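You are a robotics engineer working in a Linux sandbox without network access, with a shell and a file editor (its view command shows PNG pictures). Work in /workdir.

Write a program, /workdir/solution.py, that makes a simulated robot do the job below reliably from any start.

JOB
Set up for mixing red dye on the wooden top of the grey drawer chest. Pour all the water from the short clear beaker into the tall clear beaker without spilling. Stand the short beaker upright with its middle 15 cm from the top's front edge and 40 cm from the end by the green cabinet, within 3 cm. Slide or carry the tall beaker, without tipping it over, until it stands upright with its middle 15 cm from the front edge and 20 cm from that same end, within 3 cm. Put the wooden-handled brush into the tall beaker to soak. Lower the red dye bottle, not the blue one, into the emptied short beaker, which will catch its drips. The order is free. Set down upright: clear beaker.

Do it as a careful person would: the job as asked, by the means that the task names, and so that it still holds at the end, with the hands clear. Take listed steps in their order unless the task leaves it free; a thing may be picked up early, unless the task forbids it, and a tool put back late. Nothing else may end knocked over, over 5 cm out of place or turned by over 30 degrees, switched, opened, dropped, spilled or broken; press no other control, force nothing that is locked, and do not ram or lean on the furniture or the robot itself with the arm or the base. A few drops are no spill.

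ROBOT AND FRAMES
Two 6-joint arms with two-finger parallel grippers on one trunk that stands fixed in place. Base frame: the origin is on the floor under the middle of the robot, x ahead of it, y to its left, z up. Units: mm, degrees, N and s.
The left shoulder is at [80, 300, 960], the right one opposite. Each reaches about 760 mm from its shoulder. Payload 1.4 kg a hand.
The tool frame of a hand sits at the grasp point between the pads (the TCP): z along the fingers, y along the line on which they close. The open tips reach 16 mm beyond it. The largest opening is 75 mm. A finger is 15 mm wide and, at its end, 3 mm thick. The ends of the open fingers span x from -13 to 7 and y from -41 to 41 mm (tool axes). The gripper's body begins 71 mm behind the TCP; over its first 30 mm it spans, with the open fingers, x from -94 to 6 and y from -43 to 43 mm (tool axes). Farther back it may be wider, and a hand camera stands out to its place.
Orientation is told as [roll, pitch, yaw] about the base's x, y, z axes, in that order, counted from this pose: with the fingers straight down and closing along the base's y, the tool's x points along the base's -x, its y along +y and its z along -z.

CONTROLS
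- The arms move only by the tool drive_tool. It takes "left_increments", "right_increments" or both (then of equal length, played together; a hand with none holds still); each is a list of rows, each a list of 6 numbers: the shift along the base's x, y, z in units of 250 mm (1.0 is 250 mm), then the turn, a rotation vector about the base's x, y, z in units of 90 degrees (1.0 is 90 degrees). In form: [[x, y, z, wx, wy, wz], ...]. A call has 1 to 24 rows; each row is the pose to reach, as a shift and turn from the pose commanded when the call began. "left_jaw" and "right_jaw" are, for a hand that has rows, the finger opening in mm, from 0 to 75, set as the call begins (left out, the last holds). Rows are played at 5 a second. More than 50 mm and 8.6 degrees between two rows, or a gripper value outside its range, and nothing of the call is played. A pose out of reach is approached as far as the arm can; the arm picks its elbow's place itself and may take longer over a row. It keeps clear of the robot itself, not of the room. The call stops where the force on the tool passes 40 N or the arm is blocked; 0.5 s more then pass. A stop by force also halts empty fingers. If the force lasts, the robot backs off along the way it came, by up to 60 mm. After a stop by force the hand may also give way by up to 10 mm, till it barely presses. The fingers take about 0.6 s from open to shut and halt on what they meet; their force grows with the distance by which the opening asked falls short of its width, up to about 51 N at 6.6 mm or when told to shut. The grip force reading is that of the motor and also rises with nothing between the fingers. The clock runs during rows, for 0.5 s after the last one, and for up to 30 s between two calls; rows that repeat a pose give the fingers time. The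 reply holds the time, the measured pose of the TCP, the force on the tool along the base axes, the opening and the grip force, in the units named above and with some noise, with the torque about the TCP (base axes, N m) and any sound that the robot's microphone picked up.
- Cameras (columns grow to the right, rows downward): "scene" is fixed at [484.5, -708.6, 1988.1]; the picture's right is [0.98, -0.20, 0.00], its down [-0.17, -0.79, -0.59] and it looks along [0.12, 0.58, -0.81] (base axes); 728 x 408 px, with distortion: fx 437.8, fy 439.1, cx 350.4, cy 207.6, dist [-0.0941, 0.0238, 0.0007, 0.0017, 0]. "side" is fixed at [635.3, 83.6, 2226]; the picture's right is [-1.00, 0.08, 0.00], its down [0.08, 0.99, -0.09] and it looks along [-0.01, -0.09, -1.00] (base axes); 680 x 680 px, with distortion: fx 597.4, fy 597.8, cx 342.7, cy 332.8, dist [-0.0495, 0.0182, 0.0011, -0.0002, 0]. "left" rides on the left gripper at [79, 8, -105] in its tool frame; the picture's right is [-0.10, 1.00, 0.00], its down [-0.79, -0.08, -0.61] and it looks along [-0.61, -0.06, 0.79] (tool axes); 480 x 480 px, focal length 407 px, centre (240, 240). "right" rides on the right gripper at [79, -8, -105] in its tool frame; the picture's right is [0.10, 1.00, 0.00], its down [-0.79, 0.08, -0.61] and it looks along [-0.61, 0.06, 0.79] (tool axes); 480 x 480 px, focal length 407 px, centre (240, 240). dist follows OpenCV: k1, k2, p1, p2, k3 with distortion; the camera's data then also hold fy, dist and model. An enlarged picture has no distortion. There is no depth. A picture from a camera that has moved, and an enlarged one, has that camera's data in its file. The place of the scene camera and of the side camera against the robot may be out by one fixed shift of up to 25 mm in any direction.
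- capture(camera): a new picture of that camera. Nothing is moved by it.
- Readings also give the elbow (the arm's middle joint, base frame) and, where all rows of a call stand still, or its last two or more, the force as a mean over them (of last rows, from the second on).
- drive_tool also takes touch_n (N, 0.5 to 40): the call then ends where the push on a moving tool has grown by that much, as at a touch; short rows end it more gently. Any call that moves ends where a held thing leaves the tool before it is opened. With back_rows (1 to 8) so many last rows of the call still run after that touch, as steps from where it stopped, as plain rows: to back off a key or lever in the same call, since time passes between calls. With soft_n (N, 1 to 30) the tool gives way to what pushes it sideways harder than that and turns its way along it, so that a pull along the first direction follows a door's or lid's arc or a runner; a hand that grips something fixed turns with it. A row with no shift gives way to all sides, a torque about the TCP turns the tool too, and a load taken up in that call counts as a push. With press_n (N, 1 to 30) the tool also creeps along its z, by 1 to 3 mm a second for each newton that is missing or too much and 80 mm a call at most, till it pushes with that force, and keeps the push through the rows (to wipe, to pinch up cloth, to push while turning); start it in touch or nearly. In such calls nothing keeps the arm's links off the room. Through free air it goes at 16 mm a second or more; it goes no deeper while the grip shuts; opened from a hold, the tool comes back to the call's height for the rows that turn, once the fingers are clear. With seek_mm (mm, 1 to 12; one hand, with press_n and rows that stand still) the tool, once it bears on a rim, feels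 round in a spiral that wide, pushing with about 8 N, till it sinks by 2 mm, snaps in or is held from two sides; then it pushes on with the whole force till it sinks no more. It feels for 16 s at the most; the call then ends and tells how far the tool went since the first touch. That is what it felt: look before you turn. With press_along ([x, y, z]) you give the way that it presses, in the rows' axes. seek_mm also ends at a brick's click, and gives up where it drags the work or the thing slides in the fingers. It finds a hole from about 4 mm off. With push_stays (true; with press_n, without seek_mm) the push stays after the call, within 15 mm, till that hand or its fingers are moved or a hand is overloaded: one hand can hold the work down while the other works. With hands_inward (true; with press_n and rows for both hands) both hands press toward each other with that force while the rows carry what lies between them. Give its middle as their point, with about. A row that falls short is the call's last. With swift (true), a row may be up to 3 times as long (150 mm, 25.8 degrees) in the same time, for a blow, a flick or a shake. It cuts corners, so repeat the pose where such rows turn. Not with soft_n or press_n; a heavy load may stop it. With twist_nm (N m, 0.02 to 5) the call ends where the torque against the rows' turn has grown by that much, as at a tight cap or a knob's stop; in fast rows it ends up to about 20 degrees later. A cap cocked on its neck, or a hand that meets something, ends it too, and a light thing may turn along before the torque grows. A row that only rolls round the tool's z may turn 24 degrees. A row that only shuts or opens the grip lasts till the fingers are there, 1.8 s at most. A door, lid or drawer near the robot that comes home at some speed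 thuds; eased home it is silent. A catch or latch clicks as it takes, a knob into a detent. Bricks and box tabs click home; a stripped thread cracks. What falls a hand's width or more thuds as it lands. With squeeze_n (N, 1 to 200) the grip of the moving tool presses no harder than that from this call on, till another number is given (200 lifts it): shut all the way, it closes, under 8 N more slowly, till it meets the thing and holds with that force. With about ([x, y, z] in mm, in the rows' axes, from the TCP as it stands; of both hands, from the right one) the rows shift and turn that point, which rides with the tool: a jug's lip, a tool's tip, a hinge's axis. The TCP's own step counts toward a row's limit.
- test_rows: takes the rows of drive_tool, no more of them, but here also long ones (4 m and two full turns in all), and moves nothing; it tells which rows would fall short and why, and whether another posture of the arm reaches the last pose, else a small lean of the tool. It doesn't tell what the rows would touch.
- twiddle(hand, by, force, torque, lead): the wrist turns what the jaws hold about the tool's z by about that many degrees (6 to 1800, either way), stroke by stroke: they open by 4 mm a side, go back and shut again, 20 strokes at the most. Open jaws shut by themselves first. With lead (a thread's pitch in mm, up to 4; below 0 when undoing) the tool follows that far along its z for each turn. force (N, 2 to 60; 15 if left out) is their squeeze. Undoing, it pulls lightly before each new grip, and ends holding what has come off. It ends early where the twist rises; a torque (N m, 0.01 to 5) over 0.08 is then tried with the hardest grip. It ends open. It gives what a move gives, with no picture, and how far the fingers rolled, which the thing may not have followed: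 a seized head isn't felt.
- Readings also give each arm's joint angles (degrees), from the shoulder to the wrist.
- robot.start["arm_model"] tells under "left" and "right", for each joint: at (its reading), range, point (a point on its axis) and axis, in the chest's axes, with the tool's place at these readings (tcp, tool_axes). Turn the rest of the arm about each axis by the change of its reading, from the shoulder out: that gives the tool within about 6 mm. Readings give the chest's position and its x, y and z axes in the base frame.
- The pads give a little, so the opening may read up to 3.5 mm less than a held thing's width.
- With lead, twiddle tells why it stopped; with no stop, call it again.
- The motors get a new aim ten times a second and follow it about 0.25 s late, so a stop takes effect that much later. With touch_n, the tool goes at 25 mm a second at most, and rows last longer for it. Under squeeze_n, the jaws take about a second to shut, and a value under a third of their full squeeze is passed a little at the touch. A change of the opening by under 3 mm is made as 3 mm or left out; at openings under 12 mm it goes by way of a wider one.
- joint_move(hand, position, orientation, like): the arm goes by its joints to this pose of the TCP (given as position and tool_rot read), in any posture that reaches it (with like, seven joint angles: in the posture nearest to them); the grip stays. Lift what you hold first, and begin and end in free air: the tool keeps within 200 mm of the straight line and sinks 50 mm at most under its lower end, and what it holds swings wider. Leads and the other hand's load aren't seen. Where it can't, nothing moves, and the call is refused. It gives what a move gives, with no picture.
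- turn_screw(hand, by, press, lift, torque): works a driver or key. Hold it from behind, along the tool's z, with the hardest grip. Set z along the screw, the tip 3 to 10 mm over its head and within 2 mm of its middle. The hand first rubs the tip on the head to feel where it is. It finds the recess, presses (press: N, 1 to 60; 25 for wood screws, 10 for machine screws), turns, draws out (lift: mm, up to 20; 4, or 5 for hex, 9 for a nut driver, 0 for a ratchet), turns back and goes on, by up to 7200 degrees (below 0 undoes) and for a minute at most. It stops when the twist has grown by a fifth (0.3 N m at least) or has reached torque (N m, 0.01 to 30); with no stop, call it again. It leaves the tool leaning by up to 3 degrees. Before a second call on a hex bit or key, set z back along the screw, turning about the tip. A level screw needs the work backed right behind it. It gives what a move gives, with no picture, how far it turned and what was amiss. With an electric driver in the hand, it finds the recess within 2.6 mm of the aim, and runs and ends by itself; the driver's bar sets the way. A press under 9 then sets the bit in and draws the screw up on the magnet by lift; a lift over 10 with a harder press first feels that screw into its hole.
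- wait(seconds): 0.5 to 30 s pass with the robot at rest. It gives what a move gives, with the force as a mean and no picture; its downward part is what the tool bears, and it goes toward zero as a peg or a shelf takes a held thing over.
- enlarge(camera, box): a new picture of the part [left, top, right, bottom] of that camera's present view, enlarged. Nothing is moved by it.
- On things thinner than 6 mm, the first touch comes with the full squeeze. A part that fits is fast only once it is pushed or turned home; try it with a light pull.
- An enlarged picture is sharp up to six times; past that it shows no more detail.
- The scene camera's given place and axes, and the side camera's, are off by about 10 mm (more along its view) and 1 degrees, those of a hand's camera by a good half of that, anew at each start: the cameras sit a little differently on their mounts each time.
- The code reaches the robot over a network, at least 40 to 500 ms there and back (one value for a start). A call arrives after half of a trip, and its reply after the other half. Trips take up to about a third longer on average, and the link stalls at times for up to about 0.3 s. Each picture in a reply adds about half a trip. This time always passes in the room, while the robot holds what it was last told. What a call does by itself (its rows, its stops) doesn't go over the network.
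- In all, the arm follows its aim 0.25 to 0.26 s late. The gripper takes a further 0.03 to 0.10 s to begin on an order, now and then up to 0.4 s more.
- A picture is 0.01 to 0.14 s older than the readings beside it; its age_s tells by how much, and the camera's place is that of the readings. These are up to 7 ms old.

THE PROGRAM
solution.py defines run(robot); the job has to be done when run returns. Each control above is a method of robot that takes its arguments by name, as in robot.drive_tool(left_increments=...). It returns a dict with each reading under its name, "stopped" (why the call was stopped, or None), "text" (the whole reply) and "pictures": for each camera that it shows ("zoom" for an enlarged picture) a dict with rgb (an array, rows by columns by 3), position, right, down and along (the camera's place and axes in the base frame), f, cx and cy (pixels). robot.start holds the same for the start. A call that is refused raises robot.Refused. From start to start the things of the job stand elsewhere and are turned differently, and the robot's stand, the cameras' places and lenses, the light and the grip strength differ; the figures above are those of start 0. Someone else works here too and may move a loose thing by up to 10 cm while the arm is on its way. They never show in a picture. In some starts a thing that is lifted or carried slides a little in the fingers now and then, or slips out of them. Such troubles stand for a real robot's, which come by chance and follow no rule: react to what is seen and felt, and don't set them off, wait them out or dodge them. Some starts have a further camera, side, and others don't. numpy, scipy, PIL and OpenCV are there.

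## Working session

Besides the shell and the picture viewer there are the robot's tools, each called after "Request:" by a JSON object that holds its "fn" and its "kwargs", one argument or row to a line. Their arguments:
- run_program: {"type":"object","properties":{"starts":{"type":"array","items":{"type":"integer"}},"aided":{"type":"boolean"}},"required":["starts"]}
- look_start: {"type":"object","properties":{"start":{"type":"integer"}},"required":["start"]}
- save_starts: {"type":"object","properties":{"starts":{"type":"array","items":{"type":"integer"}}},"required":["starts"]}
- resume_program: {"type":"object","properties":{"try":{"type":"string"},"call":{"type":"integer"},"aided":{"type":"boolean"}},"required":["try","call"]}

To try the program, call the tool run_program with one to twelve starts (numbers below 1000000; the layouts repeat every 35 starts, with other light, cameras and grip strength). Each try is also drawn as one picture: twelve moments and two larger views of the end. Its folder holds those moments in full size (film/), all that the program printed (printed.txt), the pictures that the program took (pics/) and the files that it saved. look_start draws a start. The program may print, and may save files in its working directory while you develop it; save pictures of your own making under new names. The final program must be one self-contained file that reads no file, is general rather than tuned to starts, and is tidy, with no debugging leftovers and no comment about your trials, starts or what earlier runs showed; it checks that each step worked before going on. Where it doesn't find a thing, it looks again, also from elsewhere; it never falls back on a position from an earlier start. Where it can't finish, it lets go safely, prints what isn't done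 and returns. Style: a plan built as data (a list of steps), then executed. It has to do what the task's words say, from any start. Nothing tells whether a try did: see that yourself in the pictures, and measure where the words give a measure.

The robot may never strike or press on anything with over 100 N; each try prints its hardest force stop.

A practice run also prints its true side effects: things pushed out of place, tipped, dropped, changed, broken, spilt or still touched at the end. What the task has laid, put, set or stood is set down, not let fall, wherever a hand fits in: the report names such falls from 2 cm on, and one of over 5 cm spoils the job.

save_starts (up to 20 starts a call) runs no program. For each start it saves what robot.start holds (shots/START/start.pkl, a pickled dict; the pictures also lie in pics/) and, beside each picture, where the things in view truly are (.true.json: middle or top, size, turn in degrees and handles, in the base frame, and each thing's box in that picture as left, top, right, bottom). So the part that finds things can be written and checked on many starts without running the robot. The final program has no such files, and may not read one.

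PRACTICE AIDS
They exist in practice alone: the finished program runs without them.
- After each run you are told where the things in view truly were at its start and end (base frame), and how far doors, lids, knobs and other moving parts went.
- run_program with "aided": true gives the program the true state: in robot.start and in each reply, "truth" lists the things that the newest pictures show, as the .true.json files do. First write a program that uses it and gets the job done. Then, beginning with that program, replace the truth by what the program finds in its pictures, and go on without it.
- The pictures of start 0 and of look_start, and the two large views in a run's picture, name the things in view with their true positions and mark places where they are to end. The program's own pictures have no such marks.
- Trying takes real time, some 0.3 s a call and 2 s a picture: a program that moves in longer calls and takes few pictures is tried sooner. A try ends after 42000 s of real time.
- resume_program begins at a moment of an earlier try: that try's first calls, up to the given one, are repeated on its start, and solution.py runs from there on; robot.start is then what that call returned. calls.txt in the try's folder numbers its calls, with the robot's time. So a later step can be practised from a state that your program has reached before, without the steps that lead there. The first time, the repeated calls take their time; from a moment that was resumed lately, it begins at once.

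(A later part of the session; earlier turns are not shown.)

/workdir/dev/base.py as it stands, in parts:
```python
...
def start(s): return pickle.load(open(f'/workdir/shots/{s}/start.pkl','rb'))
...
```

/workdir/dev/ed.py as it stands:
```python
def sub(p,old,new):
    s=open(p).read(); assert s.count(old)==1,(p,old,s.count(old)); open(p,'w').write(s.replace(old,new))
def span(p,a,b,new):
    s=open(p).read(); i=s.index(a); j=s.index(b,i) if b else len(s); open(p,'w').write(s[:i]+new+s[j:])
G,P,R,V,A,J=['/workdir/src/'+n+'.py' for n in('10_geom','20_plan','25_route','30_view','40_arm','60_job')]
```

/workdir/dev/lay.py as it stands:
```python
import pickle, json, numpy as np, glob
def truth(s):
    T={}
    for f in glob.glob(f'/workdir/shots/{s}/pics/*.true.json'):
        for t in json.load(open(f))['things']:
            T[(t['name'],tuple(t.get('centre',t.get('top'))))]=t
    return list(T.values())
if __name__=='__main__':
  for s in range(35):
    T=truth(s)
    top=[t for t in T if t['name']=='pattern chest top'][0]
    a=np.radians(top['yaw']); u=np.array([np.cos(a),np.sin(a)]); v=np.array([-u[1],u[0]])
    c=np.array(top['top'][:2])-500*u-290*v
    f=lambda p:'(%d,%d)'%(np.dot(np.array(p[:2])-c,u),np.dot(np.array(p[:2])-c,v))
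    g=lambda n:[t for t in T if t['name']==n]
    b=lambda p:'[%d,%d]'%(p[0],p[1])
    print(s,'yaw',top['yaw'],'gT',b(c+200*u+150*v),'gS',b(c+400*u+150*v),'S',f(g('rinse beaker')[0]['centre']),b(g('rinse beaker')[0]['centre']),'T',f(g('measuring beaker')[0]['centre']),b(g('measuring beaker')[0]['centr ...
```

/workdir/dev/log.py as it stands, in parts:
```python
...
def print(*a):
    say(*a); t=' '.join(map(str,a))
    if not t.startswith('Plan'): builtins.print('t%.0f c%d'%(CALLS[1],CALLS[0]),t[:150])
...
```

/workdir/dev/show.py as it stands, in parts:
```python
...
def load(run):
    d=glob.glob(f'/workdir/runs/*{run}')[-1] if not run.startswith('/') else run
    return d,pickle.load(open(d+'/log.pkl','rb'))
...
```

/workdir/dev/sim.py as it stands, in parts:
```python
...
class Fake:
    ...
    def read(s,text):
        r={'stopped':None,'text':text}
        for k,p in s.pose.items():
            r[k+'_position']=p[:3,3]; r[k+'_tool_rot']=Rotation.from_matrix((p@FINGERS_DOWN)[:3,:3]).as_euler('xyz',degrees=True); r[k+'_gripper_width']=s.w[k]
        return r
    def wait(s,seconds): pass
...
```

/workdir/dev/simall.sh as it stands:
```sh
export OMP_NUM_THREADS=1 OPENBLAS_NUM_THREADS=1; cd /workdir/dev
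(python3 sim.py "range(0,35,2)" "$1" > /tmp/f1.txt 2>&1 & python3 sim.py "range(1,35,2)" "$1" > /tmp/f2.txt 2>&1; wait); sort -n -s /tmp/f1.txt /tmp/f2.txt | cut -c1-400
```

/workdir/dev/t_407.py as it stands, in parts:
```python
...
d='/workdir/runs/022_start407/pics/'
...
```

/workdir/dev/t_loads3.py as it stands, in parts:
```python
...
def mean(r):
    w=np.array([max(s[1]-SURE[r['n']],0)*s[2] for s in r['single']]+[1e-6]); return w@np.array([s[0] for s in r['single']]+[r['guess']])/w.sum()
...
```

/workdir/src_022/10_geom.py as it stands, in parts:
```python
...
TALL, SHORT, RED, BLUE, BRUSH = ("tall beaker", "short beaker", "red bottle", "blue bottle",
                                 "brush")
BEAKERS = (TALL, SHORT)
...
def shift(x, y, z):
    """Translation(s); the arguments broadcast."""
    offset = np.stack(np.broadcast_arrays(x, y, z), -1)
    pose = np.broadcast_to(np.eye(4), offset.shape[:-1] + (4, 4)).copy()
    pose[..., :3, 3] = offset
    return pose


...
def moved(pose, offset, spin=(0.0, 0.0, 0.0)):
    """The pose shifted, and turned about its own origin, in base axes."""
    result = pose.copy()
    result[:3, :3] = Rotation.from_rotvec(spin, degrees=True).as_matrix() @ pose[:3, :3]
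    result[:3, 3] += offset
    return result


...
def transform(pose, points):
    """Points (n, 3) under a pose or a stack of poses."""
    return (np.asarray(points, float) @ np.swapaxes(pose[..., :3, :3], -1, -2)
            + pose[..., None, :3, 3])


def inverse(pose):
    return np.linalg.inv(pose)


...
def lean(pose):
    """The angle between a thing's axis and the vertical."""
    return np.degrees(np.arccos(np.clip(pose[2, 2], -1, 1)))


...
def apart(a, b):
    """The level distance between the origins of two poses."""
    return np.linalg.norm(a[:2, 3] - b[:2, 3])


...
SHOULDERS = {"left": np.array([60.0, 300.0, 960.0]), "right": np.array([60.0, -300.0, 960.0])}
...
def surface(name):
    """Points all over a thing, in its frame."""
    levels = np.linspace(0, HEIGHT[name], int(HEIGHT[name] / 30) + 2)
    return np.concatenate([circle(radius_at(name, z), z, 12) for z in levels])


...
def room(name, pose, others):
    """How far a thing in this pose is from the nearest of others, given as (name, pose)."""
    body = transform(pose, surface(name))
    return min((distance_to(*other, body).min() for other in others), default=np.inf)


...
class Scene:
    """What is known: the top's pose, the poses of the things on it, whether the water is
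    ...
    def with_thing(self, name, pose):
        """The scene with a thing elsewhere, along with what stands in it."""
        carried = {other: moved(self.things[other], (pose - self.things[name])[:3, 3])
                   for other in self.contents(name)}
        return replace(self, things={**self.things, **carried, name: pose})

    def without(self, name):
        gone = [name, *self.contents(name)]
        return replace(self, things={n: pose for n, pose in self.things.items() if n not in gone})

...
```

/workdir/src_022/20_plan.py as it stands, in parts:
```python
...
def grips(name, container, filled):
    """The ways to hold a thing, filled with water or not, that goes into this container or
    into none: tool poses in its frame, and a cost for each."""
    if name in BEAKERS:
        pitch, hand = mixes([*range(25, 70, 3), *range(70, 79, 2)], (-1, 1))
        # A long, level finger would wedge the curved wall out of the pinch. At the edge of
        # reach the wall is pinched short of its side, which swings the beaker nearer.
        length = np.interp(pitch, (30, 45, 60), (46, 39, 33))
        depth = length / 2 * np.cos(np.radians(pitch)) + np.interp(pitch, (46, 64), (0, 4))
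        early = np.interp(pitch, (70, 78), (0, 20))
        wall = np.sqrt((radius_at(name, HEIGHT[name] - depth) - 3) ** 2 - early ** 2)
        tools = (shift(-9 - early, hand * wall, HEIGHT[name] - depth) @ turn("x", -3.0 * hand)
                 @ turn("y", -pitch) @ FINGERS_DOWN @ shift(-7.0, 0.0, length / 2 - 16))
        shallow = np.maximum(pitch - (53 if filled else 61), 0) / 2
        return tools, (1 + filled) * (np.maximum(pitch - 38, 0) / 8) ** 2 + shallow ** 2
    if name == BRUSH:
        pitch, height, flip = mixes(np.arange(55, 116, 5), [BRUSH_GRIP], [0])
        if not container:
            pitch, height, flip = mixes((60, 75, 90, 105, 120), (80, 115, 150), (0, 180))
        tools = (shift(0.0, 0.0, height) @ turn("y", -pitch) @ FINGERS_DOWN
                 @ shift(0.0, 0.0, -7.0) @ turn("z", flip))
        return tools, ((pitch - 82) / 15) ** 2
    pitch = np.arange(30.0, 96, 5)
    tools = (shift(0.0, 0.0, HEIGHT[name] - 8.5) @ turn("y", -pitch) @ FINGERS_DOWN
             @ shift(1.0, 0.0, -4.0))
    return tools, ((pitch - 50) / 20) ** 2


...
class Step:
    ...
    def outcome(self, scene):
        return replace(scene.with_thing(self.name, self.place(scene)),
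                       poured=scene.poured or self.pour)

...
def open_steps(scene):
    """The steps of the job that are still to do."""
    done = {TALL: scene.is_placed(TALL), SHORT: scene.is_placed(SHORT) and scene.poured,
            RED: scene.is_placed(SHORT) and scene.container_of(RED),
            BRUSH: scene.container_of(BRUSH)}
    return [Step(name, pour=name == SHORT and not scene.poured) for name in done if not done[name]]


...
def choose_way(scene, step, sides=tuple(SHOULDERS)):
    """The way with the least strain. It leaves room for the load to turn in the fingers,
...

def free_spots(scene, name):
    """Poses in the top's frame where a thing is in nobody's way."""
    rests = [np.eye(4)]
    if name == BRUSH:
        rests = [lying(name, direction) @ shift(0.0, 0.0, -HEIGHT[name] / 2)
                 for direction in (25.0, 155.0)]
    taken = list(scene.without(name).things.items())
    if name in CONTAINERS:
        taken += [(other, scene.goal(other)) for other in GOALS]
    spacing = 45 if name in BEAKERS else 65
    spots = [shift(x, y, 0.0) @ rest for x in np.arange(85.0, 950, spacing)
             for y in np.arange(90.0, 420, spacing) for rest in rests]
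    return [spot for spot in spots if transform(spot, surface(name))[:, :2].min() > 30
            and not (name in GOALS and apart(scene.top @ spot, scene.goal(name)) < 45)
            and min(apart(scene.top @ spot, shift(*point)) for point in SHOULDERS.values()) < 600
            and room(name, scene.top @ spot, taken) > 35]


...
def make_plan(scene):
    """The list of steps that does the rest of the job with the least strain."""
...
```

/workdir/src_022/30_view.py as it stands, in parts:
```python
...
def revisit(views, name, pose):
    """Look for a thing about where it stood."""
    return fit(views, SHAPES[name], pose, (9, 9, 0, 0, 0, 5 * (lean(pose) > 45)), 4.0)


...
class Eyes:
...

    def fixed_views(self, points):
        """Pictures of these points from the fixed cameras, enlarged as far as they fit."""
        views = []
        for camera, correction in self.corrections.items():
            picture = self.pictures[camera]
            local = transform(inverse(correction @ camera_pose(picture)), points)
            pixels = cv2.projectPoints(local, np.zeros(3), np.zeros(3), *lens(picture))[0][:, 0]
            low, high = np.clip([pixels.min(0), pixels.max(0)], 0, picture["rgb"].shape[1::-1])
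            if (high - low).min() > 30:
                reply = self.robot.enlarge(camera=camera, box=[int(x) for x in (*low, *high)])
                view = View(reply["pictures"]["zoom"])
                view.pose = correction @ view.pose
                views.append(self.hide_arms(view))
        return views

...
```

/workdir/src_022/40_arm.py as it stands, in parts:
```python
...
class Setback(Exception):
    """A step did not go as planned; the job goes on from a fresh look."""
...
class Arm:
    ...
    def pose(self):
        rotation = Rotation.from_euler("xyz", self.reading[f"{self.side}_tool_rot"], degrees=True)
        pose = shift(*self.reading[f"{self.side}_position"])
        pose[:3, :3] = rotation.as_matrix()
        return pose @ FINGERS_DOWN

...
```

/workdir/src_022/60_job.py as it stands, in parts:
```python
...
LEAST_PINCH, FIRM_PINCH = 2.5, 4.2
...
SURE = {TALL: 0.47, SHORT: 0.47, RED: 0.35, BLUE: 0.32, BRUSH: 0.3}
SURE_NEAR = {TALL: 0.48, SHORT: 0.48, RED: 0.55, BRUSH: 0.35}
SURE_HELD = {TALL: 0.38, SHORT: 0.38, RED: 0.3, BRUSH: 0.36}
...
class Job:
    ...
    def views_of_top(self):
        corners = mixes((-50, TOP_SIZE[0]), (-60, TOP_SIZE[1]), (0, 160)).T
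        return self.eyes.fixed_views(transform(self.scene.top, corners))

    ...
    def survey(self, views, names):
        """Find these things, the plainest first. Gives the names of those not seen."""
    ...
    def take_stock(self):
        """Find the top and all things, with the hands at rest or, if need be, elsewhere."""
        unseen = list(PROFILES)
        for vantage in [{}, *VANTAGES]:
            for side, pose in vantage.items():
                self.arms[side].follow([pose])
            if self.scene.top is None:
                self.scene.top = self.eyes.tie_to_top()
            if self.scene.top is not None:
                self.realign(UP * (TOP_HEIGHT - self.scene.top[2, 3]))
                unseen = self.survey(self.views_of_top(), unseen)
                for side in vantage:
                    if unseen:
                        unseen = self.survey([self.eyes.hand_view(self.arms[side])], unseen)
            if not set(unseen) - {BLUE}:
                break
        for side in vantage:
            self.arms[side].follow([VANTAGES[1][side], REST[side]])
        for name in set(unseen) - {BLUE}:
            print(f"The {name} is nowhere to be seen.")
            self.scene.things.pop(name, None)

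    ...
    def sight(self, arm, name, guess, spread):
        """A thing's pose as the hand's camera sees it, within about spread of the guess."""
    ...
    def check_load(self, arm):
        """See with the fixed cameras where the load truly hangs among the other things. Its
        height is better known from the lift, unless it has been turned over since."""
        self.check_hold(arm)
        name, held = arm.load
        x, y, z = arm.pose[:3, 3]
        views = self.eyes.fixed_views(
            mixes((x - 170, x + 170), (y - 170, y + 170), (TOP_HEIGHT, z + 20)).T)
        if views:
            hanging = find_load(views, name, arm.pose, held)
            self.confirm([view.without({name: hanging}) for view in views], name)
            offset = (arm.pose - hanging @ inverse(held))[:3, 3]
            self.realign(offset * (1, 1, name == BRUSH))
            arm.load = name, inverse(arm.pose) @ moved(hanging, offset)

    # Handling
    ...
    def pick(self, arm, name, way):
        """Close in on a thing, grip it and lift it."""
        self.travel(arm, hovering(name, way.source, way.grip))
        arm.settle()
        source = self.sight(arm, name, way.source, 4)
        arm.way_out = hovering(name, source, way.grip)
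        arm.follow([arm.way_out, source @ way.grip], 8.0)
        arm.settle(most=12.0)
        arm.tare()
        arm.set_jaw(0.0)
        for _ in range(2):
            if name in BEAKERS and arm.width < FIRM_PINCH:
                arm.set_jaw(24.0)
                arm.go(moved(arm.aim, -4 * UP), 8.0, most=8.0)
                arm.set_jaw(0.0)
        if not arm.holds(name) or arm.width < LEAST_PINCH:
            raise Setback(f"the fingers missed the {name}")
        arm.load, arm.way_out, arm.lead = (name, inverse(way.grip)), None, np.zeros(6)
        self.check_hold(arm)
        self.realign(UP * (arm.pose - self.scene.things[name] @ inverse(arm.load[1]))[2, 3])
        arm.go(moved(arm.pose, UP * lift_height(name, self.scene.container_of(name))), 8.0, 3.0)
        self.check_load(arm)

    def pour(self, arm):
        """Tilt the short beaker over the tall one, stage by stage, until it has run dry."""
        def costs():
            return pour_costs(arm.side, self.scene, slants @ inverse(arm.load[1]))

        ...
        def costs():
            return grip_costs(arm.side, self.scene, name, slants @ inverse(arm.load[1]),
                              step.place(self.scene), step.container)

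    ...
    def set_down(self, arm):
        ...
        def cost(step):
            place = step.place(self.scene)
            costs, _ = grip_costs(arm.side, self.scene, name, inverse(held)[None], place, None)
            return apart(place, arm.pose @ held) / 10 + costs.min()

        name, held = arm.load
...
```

```bash
cd /workdir/dev; cat > t_steep.py <<'EOF'
import re,glob,sys
for f in sorted(glob.glob('/workdir/runs/01[4-9]*/log.txt')+glob.glob('/workdir/runs/0[2-9]*/log.txt')):
    txt=open(f).read()
    parts=re.split(r'(?m)^(?=== )',txt)
    prev=None
    for p in parts:
        m=re.match(r'== (.*?): (\w+) pitch (\d+) cost (\d+)',p)
        if not m: continue
        if 'set_jaw' in p and 'beaker' in m[1] and not m[1].startswith('put') and int(m[3])>=int(sys.argv[1]):
            ws=re.findall(r'set_jaw .* w ([\d.]+)',p); hs=re.findall(r'hold: lean ([\d.]+) w ([\d.]+) tcp in thing \[(.*?)\]',p)
            sb=re.findall(r'Setback: (.*)',p)
            print(f.split('/')[3],m[1][:22],m[2][0],'p',prev[3],'->',m[3],'c',prev[4],m[4],'jaw',ws[:5],'hold',[(a,b,round(float(c.split()[2]))) for a,b,c in hs][:3],[s[:60] for s in sb[:1]])
        prev=m
EOF
python3 t_steep.py 64
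```

```text
015_start27 stand the tall beaker  r p 70 -> 70 c 49 51 jaw ['5.8', '39.7'] hold [('2.4', '5.7', 146), ('2.0', '5.7', 146)] []
015_start29 stand the tall beaker  r p 64 -> 67 c 23 25 jaw ['3.9', '39.9'] hold [('3.0', '3.9', 151), ('0.7', '3.9', 153)] ['the tall beaker did not end at its place']
015_start29 pour the water and sta r p 73 -> 76 c 31 35 jaw ['4.2', '38.2'] hold [('5.2', '3.9', 104), ('0.3', '3.9', 104), ('29.0', '3.8', 103)] []
015_start5 stand the tall beaker  r p 67 -> 70 c 28 28 jaw ['3.5'] hold [('6.1', '3.5', 152)] ['stopped in row 6 (right hand): the held thing left the tool;']
015_start5 stand the tall beaker  r p 70 -> 70 c 28 28 jaw ['4.2', '40.0'] hold [('4.9', '4.2', 153), ('0.4', '4.2', 153)] []
016_start27 stand the tall beaker  r p 67 -> 70 c 49 54 jaw ['2.8', '39.7'] hold [('1.8', '2.8', 151), ('3.1', '2.8', 150)] []
016_start29 stand the tall beaker  r p 61 -> 64 c 29 29 jaw ['5.2', '40.2'] hold [('3.0', '5.2', 144), ('1.6', '5.2', 144)] []
016_start29 pour the water and sta l p 74 -> 74 c 53 57 jaw ['3.0'] hold [('6.9', '3.0', 104)] ['stopped in row 8 (left hand): the held thing left the tool; ']
016_start5 stand the tall beaker  l p 70 -> 72 c 28 30 jaw ['2.0', '40.0'] hold [] ['the fingers missed the tall beaker']
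016_start5 stand the tall beaker  r p 64 -> 67 c 28 31 jaw ['4.8', '39.8'] hold [('3.3', '4.8', 150), ('0.1', '4.8', 150)] []
016_start9 stand the tall beaker  l p 74 -> 76 c 33 35 jaw ['2.1', '40.1'] hold [] ['the fingers missed the tall beaker']
016_start9 stand the tall beaker  l p 76 -> 74 c 35 33 jaw ['2.8', '39.7'] hold [('2.8', '2.8', 151), ('2.5', '2.8', 150)] []
017_start12 stand the tall beaker  l p 74 -> 74 c 86 81 jaw ['2.2', '24.2', '4.8', '24.0', '5.9'] hold [('0.9', '2.2', 153), ('1.8', '4.8', 147), ('2.9', '5.9', 146)] []
017_start20 stand the tall beaker  l p 74 -> 74 c 78 82 jaw ['5.0', '24.0', '5.0', '24.0', '5.3'] hold [('0.3', '5.0', 147), ('2.4', '5.0', 147), ('3.1', '5.3', 147)] []
018_start101 stand the tall beaker  l p 70 -> 70 c 67 55 jaw ['7.8', '39.6'] hold [('3.1', '7.8', 139), ('1.5', '7.8', 137)] ['the tall beaker did not end at its place']
018_start77 set the tall beaker as r p 64 -> 67 c 40 40 jaw ['4.8', '39.8'] hold [('2.4', '4.8', 147), ('4.2', '4.8', 148)] []
018_start82 set the tall beaker as r p 70 -> 70 c 65 50 jaw ['5.3', '40.3'] hold [('0.7', '5.3', 148), ('3.1', '5.3', 147)] []
018_start90 stand the tall beaker  l p 74 -> 74 c 80 78 jaw ['7.9', '39.6'] hold [('1.3', '7.0', 140), ('6.1', '6.8', 140)] []
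018_start99 stand the tall beaker  r p 64 -> 64 c 32 30 jaw ['6.3', '39.6'] hold [('2.1', '6.3', 141), ('8.1', '5.0', 144)] []
019_start101 stand the tall beaker  l p 67 -> 70 c 55 49 jaw ['6.3', '40.3'] hold [('4.2', '6.3', 144), ('3.2', '6.3', 144), ('6.8', '5.5', 146)] []
019_start71 set the tall beaker as r p 67 -> 70 c 49 52 jaw ['6.0', '40.0'] hold [('0.7', '6.0', 142), ('0.1', '6.0', 142), ('0.6', '6.0', 142)] []
019_start77 set the tall beaker as r p 64 -> 67 c 39 40 jaw ['6.8', '39.4'] hold [('3.2', '6.8', 139), ('3.9', '6.8', 140), ('5.1', '6.8', 138)] []
020_start139 stand the tall beaker  l p 61 -> 67 c 36 35 jaw ['7.3', '40.2'] hold [('1.8', '7.3', 143), ('1.7', '7.3', 144), ('5.0', '6.2', 147)] []
020_start90 stand the tall beaker  l p 72 -> 72 c 72 61 jaw ['3.7', '23.8', '4.8', '39.8'] hold [('1.0', '4.8', 149), ('0.5', '4.8', 148), ('3.5', '4.8', 150)] []
021_start107 set the tall beaker as r p 52 -> 67 c 20 35 jaw ['3.7', '23.8', '4.4', '40.5'] hold [('10.4', '4.4', 147), ('10.1', '4.4', 147), ('7.5', '4.4', 147)] []
021_start122 stand the tall beaker  l p 64 -> 67 c 38 46 jaw ['4.6', '39.5'] hold [('2.5', '4.6', 150), ('3.3', '4.6', 151), ('3.5', '4.6', 151)] []
021_start125 stand the tall beaker  l p 70 -> 74 c 67 81 jaw ['4.5', '40.2'] hold [('3.4', '4.5', 149), ('4.2', '4.5', 151), ('4.1', '4.2', 151)] []
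021_start137 stand the tall beaker  l p 61 -> 64 c 31 25 jaw ['8.1', '39.7'] hold [('1.9', '8.1', 138), ('2.4', '8.1', 139), ('2.5', '6.8', 142)] []
021_start139 stand the tall beaker  l p 61 -> 67 c 36 34 jaw ['5.7', '39.7'] hold [('7.3', '5.7', 145), ('7.2', '5.7', 145), ('4.0', '5.7', 145)] []
023_start401 stand the tall beaker  l p 64 -> 64 c 25 30 jaw ['8.1', '40.0'] hold [('4.5', '8.1', 137), ('5.1', '7.8', 136), ('3.2', '7.4', 138)] ['the tall beaker did not end at its place']
023_start405 stand the tall beaker  l p 72 -> 74 c 74 81 jaw ['0.0', '24.0', '0.0', '24.0', '0.0'] hold [] ['the fingers missed the tall beaker']
023_start405 stand the tall beaker  l p 74 -> 76 c 78 101 jaw ['6.2', '39.8'] hold [('5.6', '6.2', 142), ('4.6', '5.8', 143), ('3.4', '5.8', 144)] []
```

```bash
cd /workdir; cat runs/022_start401/printed.txt; sed -n 1,400p runs/022_start401/calls.txt | awk 'NR>70 && NR<125' | cut -c1-220
```

```text
Plan: set the red bottle aside; stand the tall beaker at its place; pour the water and stand the short beaker at its place; put the red bottle into the short beaker; put the brush into the tall beaker
Setback: stopped in row 1 (left hand): the held thing left the tool; the commanded pose is now the measured one
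The tall beaker is nowhere to be seen.
Not done: stand the tall beaker at its place; pour the water and stand the short beaker at its place; put the red bottle into the short beaker; put the brush into the tall beaker
71 150.3 s drive_tool
72 151.8 s drive_tool
73 153.9 s drive_tool
74 154.4 s capture
75 158.4 s drive_tool
76 159.7 s drive_tool
77 161.0 s drive_tool
78 161.6 s capture
79 162.9 s enlarge
80 163.6 s enlarge
81 170.0 s drive_tool
82 171.4 s drive_tool
83 176.9 s drive_tool
84 178.2 s drive_tool
85 179.6 s drive_tool
86 180.1 s capture
87 181.2 s enlarge
88 181.8 s enlarge
89 185.9 s drive_tool
90 186.7 s drive_tool
91 189.0 s drive_tool
92 190.4 s drive_tool
93 190.9 s enlarge
94 191.6 s enlarge
95 199.1 s drive_tool
96 199.6 s enlarge
97 200.2 s enlarge
98 207.4 s drive_tool
99 210.6 s drive_tool
100 211.0 s enlarge
101 211.7 s enlarge
102 213.8 s capture
103 215.4 s capture
104 219.5 s drive_tool
105 222.4 s drive_tool
106 222.8 s enlarge
107 223.5 s enlarge
108 225.5 s capture
109 226.9 s capture
110 230.7 s drive_tool
111 233.8 s drive_tool
112 234.2 s enlarge
113 235.0 s enlarge
114 237.0 s capture
115 238.5 s capture
116 243.2 s drive_tool
117 246.9 s drive_tool
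```

```bash
cd /workdir; cat > solution.py <<'EOF'
def run(robot):
    print(robot.start["text"])
    for k in range(2):
        for cam in ("left","scene"):
            r=robot.capture(camera=cam)
            print(cam,[t for t in r.get("truth",[]) if "measuring" in t["name"]])
        robot.wait(seconds=1)
EOF
head -c 600 runs/022_start401/calls.txt
```

```text
1 1.0 s drive_tool
2 1.5 s capture
3 5.1 s drive_tool
4 5.6 s capture
5 8.9 s drive_tool
6 9.2 s capture
7 12.8 s drive_tool
8 13.2 s capture
9 14.6 s capture
10 16.3 s capture
11 18.2 s enlarge
12 19.0 s enlarge
13 46.7 s drive_tool
14 47.1 s enlarge
15 47.9 s enlarge
16 50.2 s capture
17 53.7 s drive_tool
18 55.1 s drive_tool
19 55.7 s capture
20 59.1 s drive_tool
21 60.5 s drive_tool
22 62.7 s drive_tool
23 63.1 s capture
24 65.8 s drive_tool
25 67.1 s drive_tool
26 68.5 s drive_tool
27 69.8 s drive_tool
28 70.3 s capture
29 71.3 s enlarge
30 72.0 s enlarge
31 79.3 s drive_tool
32 80.7 s dr
```

Request:
{"fn": "resume_program", "kwargs": {
  "try": "022_start401",
  "call": 90,
  "aided": true
}}

```text
start 401: the program ran to its end; ended at 194 s after 6 calls; force stops 0; side effects: measuring beaker tipped; picture: runs/024_start401/film.png
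truly, at the start (base frame, mm): rinse beaker middle [568.0, 70.0, 970.0], turned 95.0 degrees; measuring beaker middle [544.0, -116.0, 995.0], turned 75.0 degrees; pattern chest top top [667.0, -61.0, 920.0], turned -85.0 degrees; cement brush middle [366.0, 148.0, 928.0], turned 106.0 degrees; dye bottle middle [475.0, 141.0, 985.0], turned -168.0 degrees; counter pattern middle [500.0, -378.0, 921.0], turned -85.0 degrees; pattern chest size thirty-five drawer middle [559.0, -71.0, 799.0], slid to 0.0 (shut 0.0, open 437.0); pattern chest size thirty-six drawer middle [559.0, -71.0, 692.0], slid to 0.0 (shut 0.0, open 437.0)
truly, at the end (base frame, mm): rinse beaker middle [571.0, 76.0, 970.0], turned 88.0 degrees; measuring beaker middle [610.0, 164.0, 966.0], turned 91.0 degrees; pattern chest top top [667.0, -61.0, 920.0], turned -85.0 degrees; cement brush middle [366.0, 148.0, 928.0], turned 106.0 degrees; dye bottle middle [405.0, 363.0, 985.0], turned -133.0 degrees; counter pattern middle [500.0, -378.0, 921.0], turned -85.0 degrees; dye bottle middle [691.0, 383.0, 985.0], turned 95.0 degrees; pattern chest size thirty-five drawer middle [559.0, -71.0, 799.0], slid to 0.0 (shut 0.0, open 437.0)
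truly, parts that move: pattern chest size thirty-five drawer slides from 0 (shut) to 437 (open) mm: 0 at the start, 0 to 0 on the way, 0 at the end; pattern chest size thirty-six drawer slides from 0 (shut) to 437 (open) mm: 0 at the start, 0 to 0 on the way, 0 at the end
clock: 186.7
left_position: [491.6, 230.4, 1090.5]
left_tool_rot: [-43.5, -77.4, 48.2]
left_force: [2.2, -0.6, 1.0]
left_wrist_torque: [0.13, 0.04, -0.02]
left_gripper_width: 0.0
left_grasp_force: 35.2
left_joint angles: [15.1, -12.5, 0.0, 126.7, -14.6, 108.9, 11.9]
left_elbow: [24.1, 309.9, 1218.0]
right_position: [284.4, -300.2, 1020.8]
right_tool_rot: [0.0, -49.4, 0.4]
right_force: [1.0, -1.4, 3.0]
right_wrist_torque: [-0.03, 0.04, 0.07]
right_gripper_width: 75.0
right_grasp_force: 0.0
right_joint angles: [-0.3, -46.6, 0.0, 134.5, 42.7, 89.5, -0.5]
right_elbow: [-112.0, -299.0, 1141.0]
left joints allow a turn about the tool's z of: [130.0, -100.0]
chest position: [-0.0, 0.1, 960.0]
chest axes: [[1.0, 0.0, 0.0], [0.0, 1.0, 0.0], [0.0, 0.0, 1.0]]
stopped in row 1 (left hand): the held thing left the tool; the commanded pose is now the measured one
left [{'name': 'measuring beaker', 'centre': [611.0, 165.0, 967.0], 'size': [100.0, 98.0, 150.0], 'yaw': 91.0, 'tilt': 87, 'foot_top_z': [911.0, 1023.0]}]
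scene [{'name': 'measuring beaker', 'centre': [610.0, 164.0, 966.0], 'size': [100.0, 98.0, 150.0], 'yaw': 91.0, 'tilt': 87, 'foot_top_z': [911.0, 1021.0]}]
left [{'name': 'measuring beaker', 'centre': [610.0, 164.0, 966.0], 'size': [100.0, 98.0, 150.0], 'yaw': 91.0, 'tilt': 87, 'foot_top_z': [911.0, 1021.0]}]
scene [{'name': 'measuring beaker', 'centre': [610.0, 164.0, 966.0], 'size': [100.0, 98.0, 150.0], 'yaw': 91.0, 'tilt': 87, 'foot_top_z': [911.0, 1021.0]}]
```

```bash
cd /workdir; cp dev/final_022.py solution.py; cat dev/pics.py; ls runs/022_start401/pics | grep png | sed -n 28,50p; ls runs/024_start401/pics
```

```text
import sys,glob,cv2,numpy as np,os
size=int(os.environ.get('SZ',320)); tiles=[]
for a in sys.argv[1:]:
    if 'start' in a: d='/workdir/runs/'+a; continue
    lo,hi=(a.split('-')+[a])[:2] if '-' in a else (a,a)
    for f in sorted(glob.glob(d+'/pics/*.png')):
        if int(lo)<=int(os.path.basename(f).split('_')[0])<=int(hi):
            im=cv2.imread(f); s=size/max(im.shape[:2]); im=cv2.resize(im,None,fx=s,fy=s,interpolation=cv2.INTER_AREA)[:size,:size]
            t=np.zeros((size,size,3),np.uint8); t[:im.shape[0],:im.shape[1]]=im; cv2.putText(t,os.path.basename(f)[:-4],(2,12),0,.45,(0,255,255),1); tiles.append(t)
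cols=1300//size
while len(tiles)%cols: tiles.append(tiles[0]*0)
cv2.imwrite('/workdir/v/show.png',np.vstack([np.hstack(tiles[k:k+cols]) for k in range(0,len(tiles),cols)]))
066_left.png
070_left.png
092_left.png
096_left.png
097_zoom.png
099_zoom.png
106_left.png
107_zoom.png
108_zoom.png
114_zoom.png
115_zoom.png
118_zoom.png
119_zoom.png
123_zoom.png
124_zoom.png
125_left.png
126_right.png
130_zoom.png
131_zoom.png
132_left.png
133_right.png
136_zoom.png
138_zoom.png
114_left.json
114_left.png
115_scene.json
115_scene.png
117_left.json
117_left.png
118_scene.json
118_scene.png
```

```bash
cd /workdir/dev; SZ=430 python3 pics.py 022_start401 70-115 024_start401 114-115
```

```text
(no output)
```

View /workdir/v/show.png

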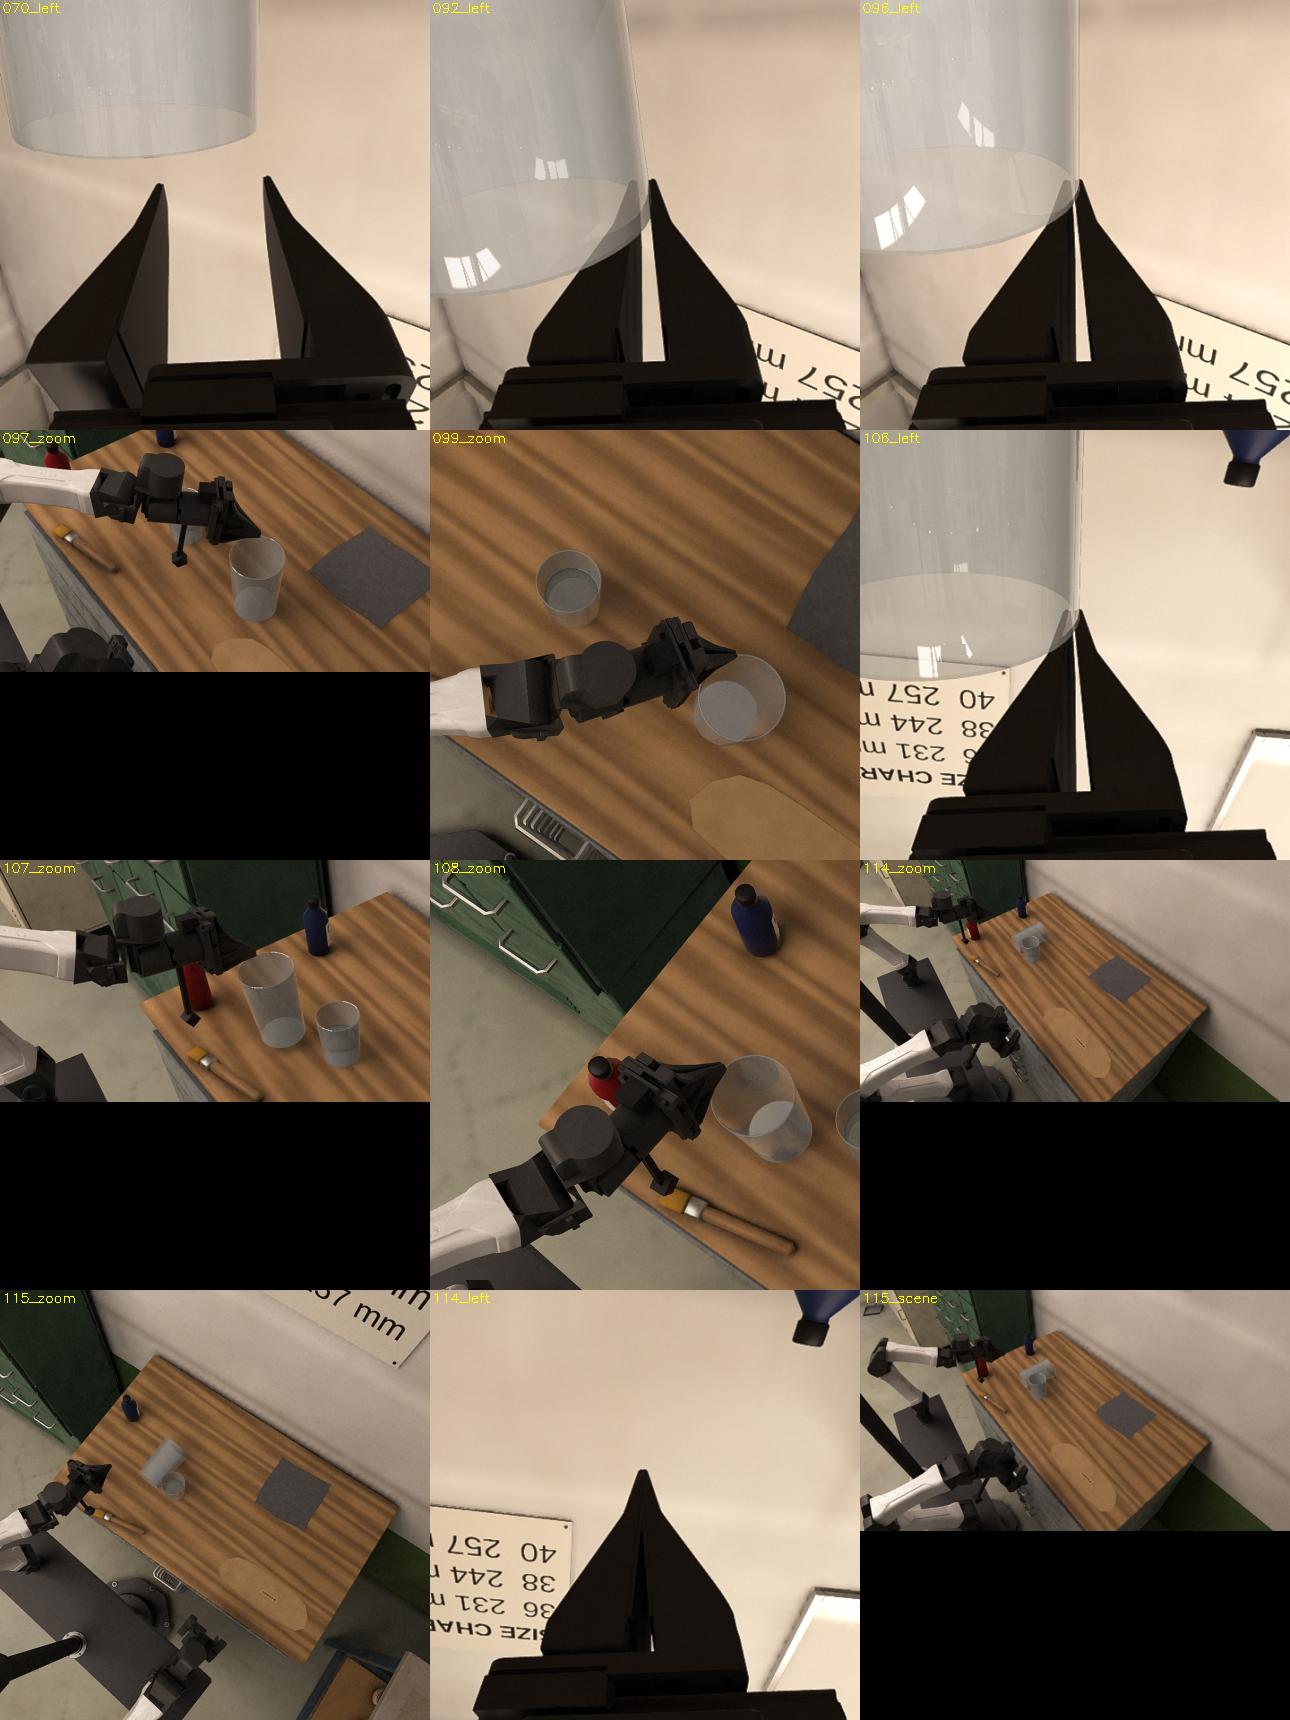

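```bash
cd /workdir/dev; cat > t_lift.py <<'EOF'
import re,glob,sys
rows=[]
for f in sorted(glob.glob('/workdir/runs/019*/log.txt')+glob.glob('/workdir/runs/0[2-9]*/log.txt')):
    txt=open(f).read()
    for p in re.split(r'(?m)^(?=== )',txt):
        m=re.match(r'== (.*?): (\w+) pitch (\d+) cost (\d+)',p)
        if m and 'set_jaw' in p and 'beaker' in m[1] and not m[1].startswith('put'):
            hs=re.findall(r'hold: lean ([\d.]+) w ([\d.]+) tcp in thing \[(.*?)\]',p.split('Setback')[0]); sb=re.findall(r'Setback: (.*)',p)
            if hs: rows.append((min(float(h[1]) for h in hs[:2]),f.split('/')[3],m[1][:18],m[3],[h[1] for h in hs],[round(float(h[2].split()[2])) for h in hs],[s[-60:] for s in sb[:1]]))
for r in sorted(rows)[:22]: print(*r)
print(len(rows))
for r in sorted(rows,key=lambda r:min(map(float,r[4])))[:14]: print(*r)
EOF
python3 t_lift.py
```

```text
4.2 023_start403 pour the water and 55 ['4.2', '4.2', '4.2', '4.2', '4.2', '3.8', '3.8', '3.5'] [101, 102, 102, 101, 101, 101, 102, 101] []
4.4 021_start107 set the tall beake 67 ['4.4', '4.4', '4.4'] [147, 147, 147] []
4.5 021_start125 stand the tall bea 74 ['4.5', '4.5', '4.2'] [149, 151, 151] []
4.6 019_start83 stand the tall bea 58 ['4.6', '4.6', '4.6'] [145, 145, 144] []
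4.6 021_start122 stand the tall bea 67 ['4.6', '4.6', '4.6'] [150, 151, 151] []
4.8 020_start90 stand the tall bea 72 ['4.8', '4.8', '4.8'] [149, 148, 150] []
4.8 021_start107 stand the tall bea 40 ['4.8', '4.8', '4.6'] [134, 133, 133] []
4.8 023_start403 stand the tall bea 40 ['4.8', '4.8', '4.8'] [136, 136, 135] []
4.9 020_start133 stand the tall bea 40 ['4.9', '4.9', '4.9'] [131, 131, 131] []
5.0 023_start401 stand the tall bea 37 ['5.0', '5.0', '5.0'] [128, 128, 129] []
5.1 019_start77 stand the tall bea 43 ['5.4', '5.1', '5.1'] [134, 134, 135] []
5.2 020_start133 set the tall beake 49 ['5.2', '5.2'] [139, 139] ['the brush is no longer where it stood']
5.2 020_start133 set the tall beake 49 ['5.2', '5.2', '5.2'] [140, 140, 140] []
5.2 020_start138 set the tall beake 43 ['5.2', '5.2', '5.2'] [136, 136, 136] []
5.3 019_start71 stand the tall bea 46 ['5.3', '5.3', '5.3'] [140, 140, 140] []
5.3 019_start87 stand the tall bea 58 ['5.4', '5.3', '5.0'] [140, 141, 144] []
5.3 019_start97 stand the tall bea 46 ['5.3', '5.3', '5.3'] [136, 136, 136] []
5.3 020_start116 stand the tall bea 43 ['5.3', '5.3', '5.3'] [134, 134, 133] []
5.3 020_start135 stand the tall bea 46 ['5.3', '5.3', '5.3'] [136, 136, 136] ['the tall beaker did not end at its place']
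5.3 020_start137 set the tall beake 58 ['5.3', '5.3', '5.3'] [138, 139, 138] []
5.4 020_start88 set the tall beake 58 ['5.4', '5.4', '5.4'] [139, 139, 140] []
5.5 019_start78 stand the tall bea 46 ['5.5', '5.5', '5.5'] [137, 137, 136] []
94
6.4 020_start116 pour the water and 46 ['6.4', '6.4', '3.7', '3.7', '3.7', '3.3', '3.3', '3.3'] [89, 89, 105, 105, 105, 105, 105, 104] []
4.2 023_start403 pour the water and 55 ['4.2', '4.2', '4.2', '4.2', '4.2', '3.8', '3.8', '3.5'] [101, 102, 102, 101, 101, 101, 102, 101] []
7.1 021_start137 pour the water and 49 ['7.1', '7.1', '4.0', '4.0', '3.7', '3.7', '3.7'] [88, 89, 102, 102, 103, 101, 102] ['the short beaker is not in the fingers']
4.5 021_start125 stand the tall bea 74 ['4.5', '4.5', '4.2'] [149, 151, 151] []
4.4 021_start107 set the tall beake 67 ['4.4', '4.4', '4.4'] [147, 147, 147] []
5.8 023_start403 set the tall beake 55 ['5.8', '5.8', '4.5'] [141, 141, 144] []
4.6 019_start83 stand the tall bea 58 ['4.6', '4.6', '4.6'] [145, 145, 144] []
4.8 021_start107 stand the tall bea 40 ['4.8', '4.8', '4.6'] [134, 133, 133] []
4.6 021_start122 stand the tall bea 67 ['4.6', '4.6', '4.6'] [150, 151, 151] []
6.8 020_start128 stand the tall bea 58 ['6.8', '6.8', '4.7'] [132, 131, 144] []
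4.8 020_start90 stand the tall bea 72 ['4.8', '4.8', '4.8'] [149, 148, 150] []
6.0 021_start128 stand the tall bea 55 ['6.2', '6.0', '4.8'] [138, 132, 139] []
4.8 023_start403 stand the tall bea 40 ['4.8', '4.8', '4.8'] [136, 136, 135] []
6.7 019_start87 pour the water and 46 ['6.7', '6.7', '6.1', '6.1', '5.8', '5.3', '5.2', '4.9'] [87, 87, 89, 89, 91, 90, 90, 90] []
```

```bash
cd /workdir/dev; python3 - <<'EOF'
from ed import *
sub(J,'RED: 0.55, BRUSH: 0.35}','RED: 0.55, BRUSH: 0.55}')
sub(J,'''        source = self.sight(arm, name, way.source, 4)
''','''        source = self.sight(arm, name, way.source, 4)
        if apart(source @ way.grip, way.source @ way.grip) > 24:
            raise Setback(f"the {name} is no longer where it stood")
''')
sub(J,'''        self.check_load(arm)

    def pour(''','''        self.check_load(arm)
        if name in BEAKERS and arm.width < FIRM_PINCH:
            raise Setback(f"the {name} hangs by the fingertips alone")

    def pour(''')
sub(J,'''            arm.load = name, inverse(arm.pose) @ moved(hanging, offset)
''','''            if lean(hanging) < 45:  # a level load droops only till it is turned upright
                arm.load = name, inverse(arm.pose) @ moved(hanging, offset)
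''')
sub(J,'''            return apart(place, arm.pose @ held) / 10 + costs.min()
''','''            return apart(place, arm.pose @ held) / 10 + remoteness(place) / 5 + costs.min()
''')
sub(P,'''            and min(apart(scene.top @ spot, shift(*point)) for point in SHOULDERS.values()) < 600
            and room(name, scene.top @ spot, taken) > 35]''','''            and not remoteness(scene.top @ spot) and room(name, scene.top @ spot, taken) > 35]''')
sub(P,'''def free_spots(''','''def remoteness(place):
    """How far a place lies beyond the easy reach of both arms."""
    return max(min(apart(place, shift(*point)) for point in SHOULDERS.values()) - EASY_REACH, 0)


def free_spots(''')
sub(P,'''JAW = {''','''EASY_REACH = 600.0
JAW = {''')
sub(P,'(53 if filled else 61)','(53 if filled else 56)')
sub(V,'''    def fixed_views(self, points):''','''    def tie_together(self, views, things):
        """Shift the fixed cameras, given a view of each, till they agree on these things."""
        sightings = [[revisit([view], *thing) for view in views] for thing in things.items()]
        places = np.array([[seen.pose[:3, 3] for seen in row] for row in sightings
                           if all(seen.match > 0.4 and seen.in_sight > 0.6 for seen in row)])
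        if len(places) > 1 and len(views) == len(self.corrections):
            offsets = np.median(places.mean(1, keepdims=True) - places, axis=0)
            for camera, offset in zip(self.corrections, offsets):
                self.corrections[camera] = shift(*offset) @ self.corrections[camera]

    def fixed_views(self, points):''')
sub(J,'''                unseen = self.survey(self.views_of_top(), unseen)
''','''                views = self.views_of_top()
                unseen = self.survey(views, unseen)
                self.eyes.tie_together(views, self.scene.things)
''')
EOF
cat t_407.py | head -40
cat > t_moved.py <<'EOF'
from base import *
import warnings; warnings.simplefilter('ignore')
S=pickle.load(open('/workdir/dev/scenes.pkl','rb'))
def case(lay,seed,name):
    rnd=np.random.default_rng(lay*100+seed)
    sc=Scene(S[lay][0],dict(S[lay][1]))
    for st in PL[lay]:
        if st.name==name and st.aside is None: break
        sc=st.outcome(sc)
    for _ in range(200):
        a=rnd.uniform(0,2*np.pi); old=sc.things[name]; p=moved(old,rnd.uniform(60,100)*np.array([np.cos(a),np.sin(a),0]))
        body=transform(p,surface(name)); far=lambda q:min(apart(q,shift(*x)) for x in SHOULDERS.values())
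        if transform(inverse(sc.top),body)[:,:2].min()>5 and far(p)<max(far(old),680) and room(name,p,sc.without(name).things.items())>10: return sc.with_thing(name,p)
PL={}
if __name__=='__main__':
  name=eval(sys.argv[3])
  for lay in eval(sys.argv[1]):
    PL[lay]=make_plan(Scene(S[lay][0],dict(S[lay][1])))
    for seed in eval(sys.argv[2]):
        sc=case(lay,seed,name)
        if sc is None: continue
        t=time.time(); plan=make_plan(sc); s=sc; out=[]
        for st in plan:
            w=choose_way(s,st); out.append('%s%s%s:%.0f'%(st.name[0].upper(),'~'*(st.aside is not None),w.side[0],w.cost)); s=st.outcome(s)
        ok=not open_steps(s)
        if not ok: pickle.dump((sc.top,sc.things,sc.poured),open('/tmp/hard_%s_%d_%d.pkl'%(name[:3],lay,seed),'wb'))
        print(lay,seed,'ok' if ok else 'NOPLAN','%.0fs'%(time.time()-t),'room %.0f'%room(name,sc.things[name],sc.without(name).things.items()),*out,flush=True)
EOF
export OMP_NUM_THREADS=1 OPENBLAS_NUM_THREADS=1
(python3 t_moved.py "range(0,35,2)" "range(4)" BRUSH > /tmp/m1.txt 2>&1 & python3 t_moved.py "range(1,35,2)" "range(4)" BRUSH > /tmp/m2.txt 2>&1; wait); cat /tmp/m1.txt /tmp/m2.txt | wc -l;  cat /tmp/m1.txt /tmp/m2.txt | grep "NOPLAN\|~\|rror"
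```

```text
from show import *
d='/workdir/runs/022_start407/pics/'
_,L=load('023_start407'); fing=[e for e in L if e['name']=='fingers'][1]; mount0=fing['views'][0][1]; mount=inverse(fing['pose'])@mount0
def view(n):
    m=json.load(open(d+n+'.json')); pic=dict(m,rgb=cv2.imread(d+n+'.png')[...,::-1].copy()); v=View(pic); v.img=bgr(pic); v.meta=dict(cam='right',call=0)
    v.tool=v.pose@inverse(mount0); v.pose=v.tool@mount; f=finger_spheres(44.); v.hide(np.column_stack([transform(v.tool,f[:,:3]),f[:,3]])); return v
def br(x,y,yaw): return shift(x,y,920.)@lying(BRUSH,yaw+180.)@shift(0.,0.,-94.)
g=br(414.,-161.,-96.); tiles=[]
for n,spread in(('318_right',10),('321_right',4)):
    v=view(n); print(n,v.tool[:3,3].round(),'z',v.tool[:3,2].round(2),'y',v.tool[:3,1].round(2))
    turns = np.full(3, 0.8 + spread / 12) * (1, 1, 3)
    for k in(1,1.8):
        s=fit([v],SHAPES[BRUSH],g,k*np.array((spread, spread, min(spread, 8), *turns)),2.5+k*spread/4)
        print(k,round(s.match,2),round(s.in_sight,2),transform(s.pose,[(0,0,94),(0,0,167)]).round().tolist(),heading(s.pose[:,2]))
        tiles.append(tile(v,dict(name=BRUSH,pose=s.pose,guess=g,who='sight',match=s.match),0,480))
        if k==1: keep=s.pose
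    g=keep
sheet(tiles,2)
Still running in the background as job /tmp/bash_jobs.1000/935d305a908a (pid 7969).
```

```bash
cat /tmp/m1.txt /tmp/m2.txt | wc -l;  cat /tmp/m1.txt /tmp/m2.txt | grep "NOPLAN\|~\|rror"
```

```text
140
0 0 ok 14s room 22 B~l:20 Br:27
0 3 ok 14s room 14 B~l:20 Br:27
16 3 ok 12s room 12 B~l:29 Br:22
18 0 ok 11s room 68 B~r:15 Br:19
18 2 ok 11s room 99 B~r:14 Br:19
20 2 ok 2s room 27 B~l:41 Bl:24
22 3 ok 5s room 31 B~r:13 Br:14
26 0 ok 4s room 68 B~r:18 Bl:17
26 1 ok 4s room 79 B~r:18 Bl:17
26 2 ok 4s room 34 B~r:20 Bl:17
26 3 ok 4s room 46 B~r:23 Bl:17
28 3 ok 12s room 66 B~r:16 Bl:20
30 0 ok 11s room 20 B~l:36 Br:45
30 2 ok 11s room 13 B~r:28 Bl:31
5 1 ok 3s room 155 B~r:19 Br:17
9 0 ok 7s room 16 B~l:22 Bl:20
9 1 ok 7s room 88 B~l:17 Bl:20
9 3 ok 6s room 45 B~l:19 Bl:20
11 0 ok 12s room 17 B~l:37 Bl:42
13 0 ok 11s room 17 B~l:24 Bl:35
13 1 ok 11s room 24 B~l:42 Bl:24
17 0 ok 5s room 41 B~l:14 Bl:14
17 1 ok 5s room 44 B~l:14 Bl:14
17 3 ok 5s room 16 B~l:19 Bl:14
21 2 ok 5s room 20 B~r:33 Br:20
27 1 ok 10s room 25 B~r:14 Br:18
```

```bash
cd /workdir/dev; bash simall.sh "[0]" > /tmp/simall.txt 2>&1; grep -c "All is done" /tmp/simall.txt
```

```text
Still running in the background as job /tmp/bash_jobs.1000/cea486e67497 (pid 8017).
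```

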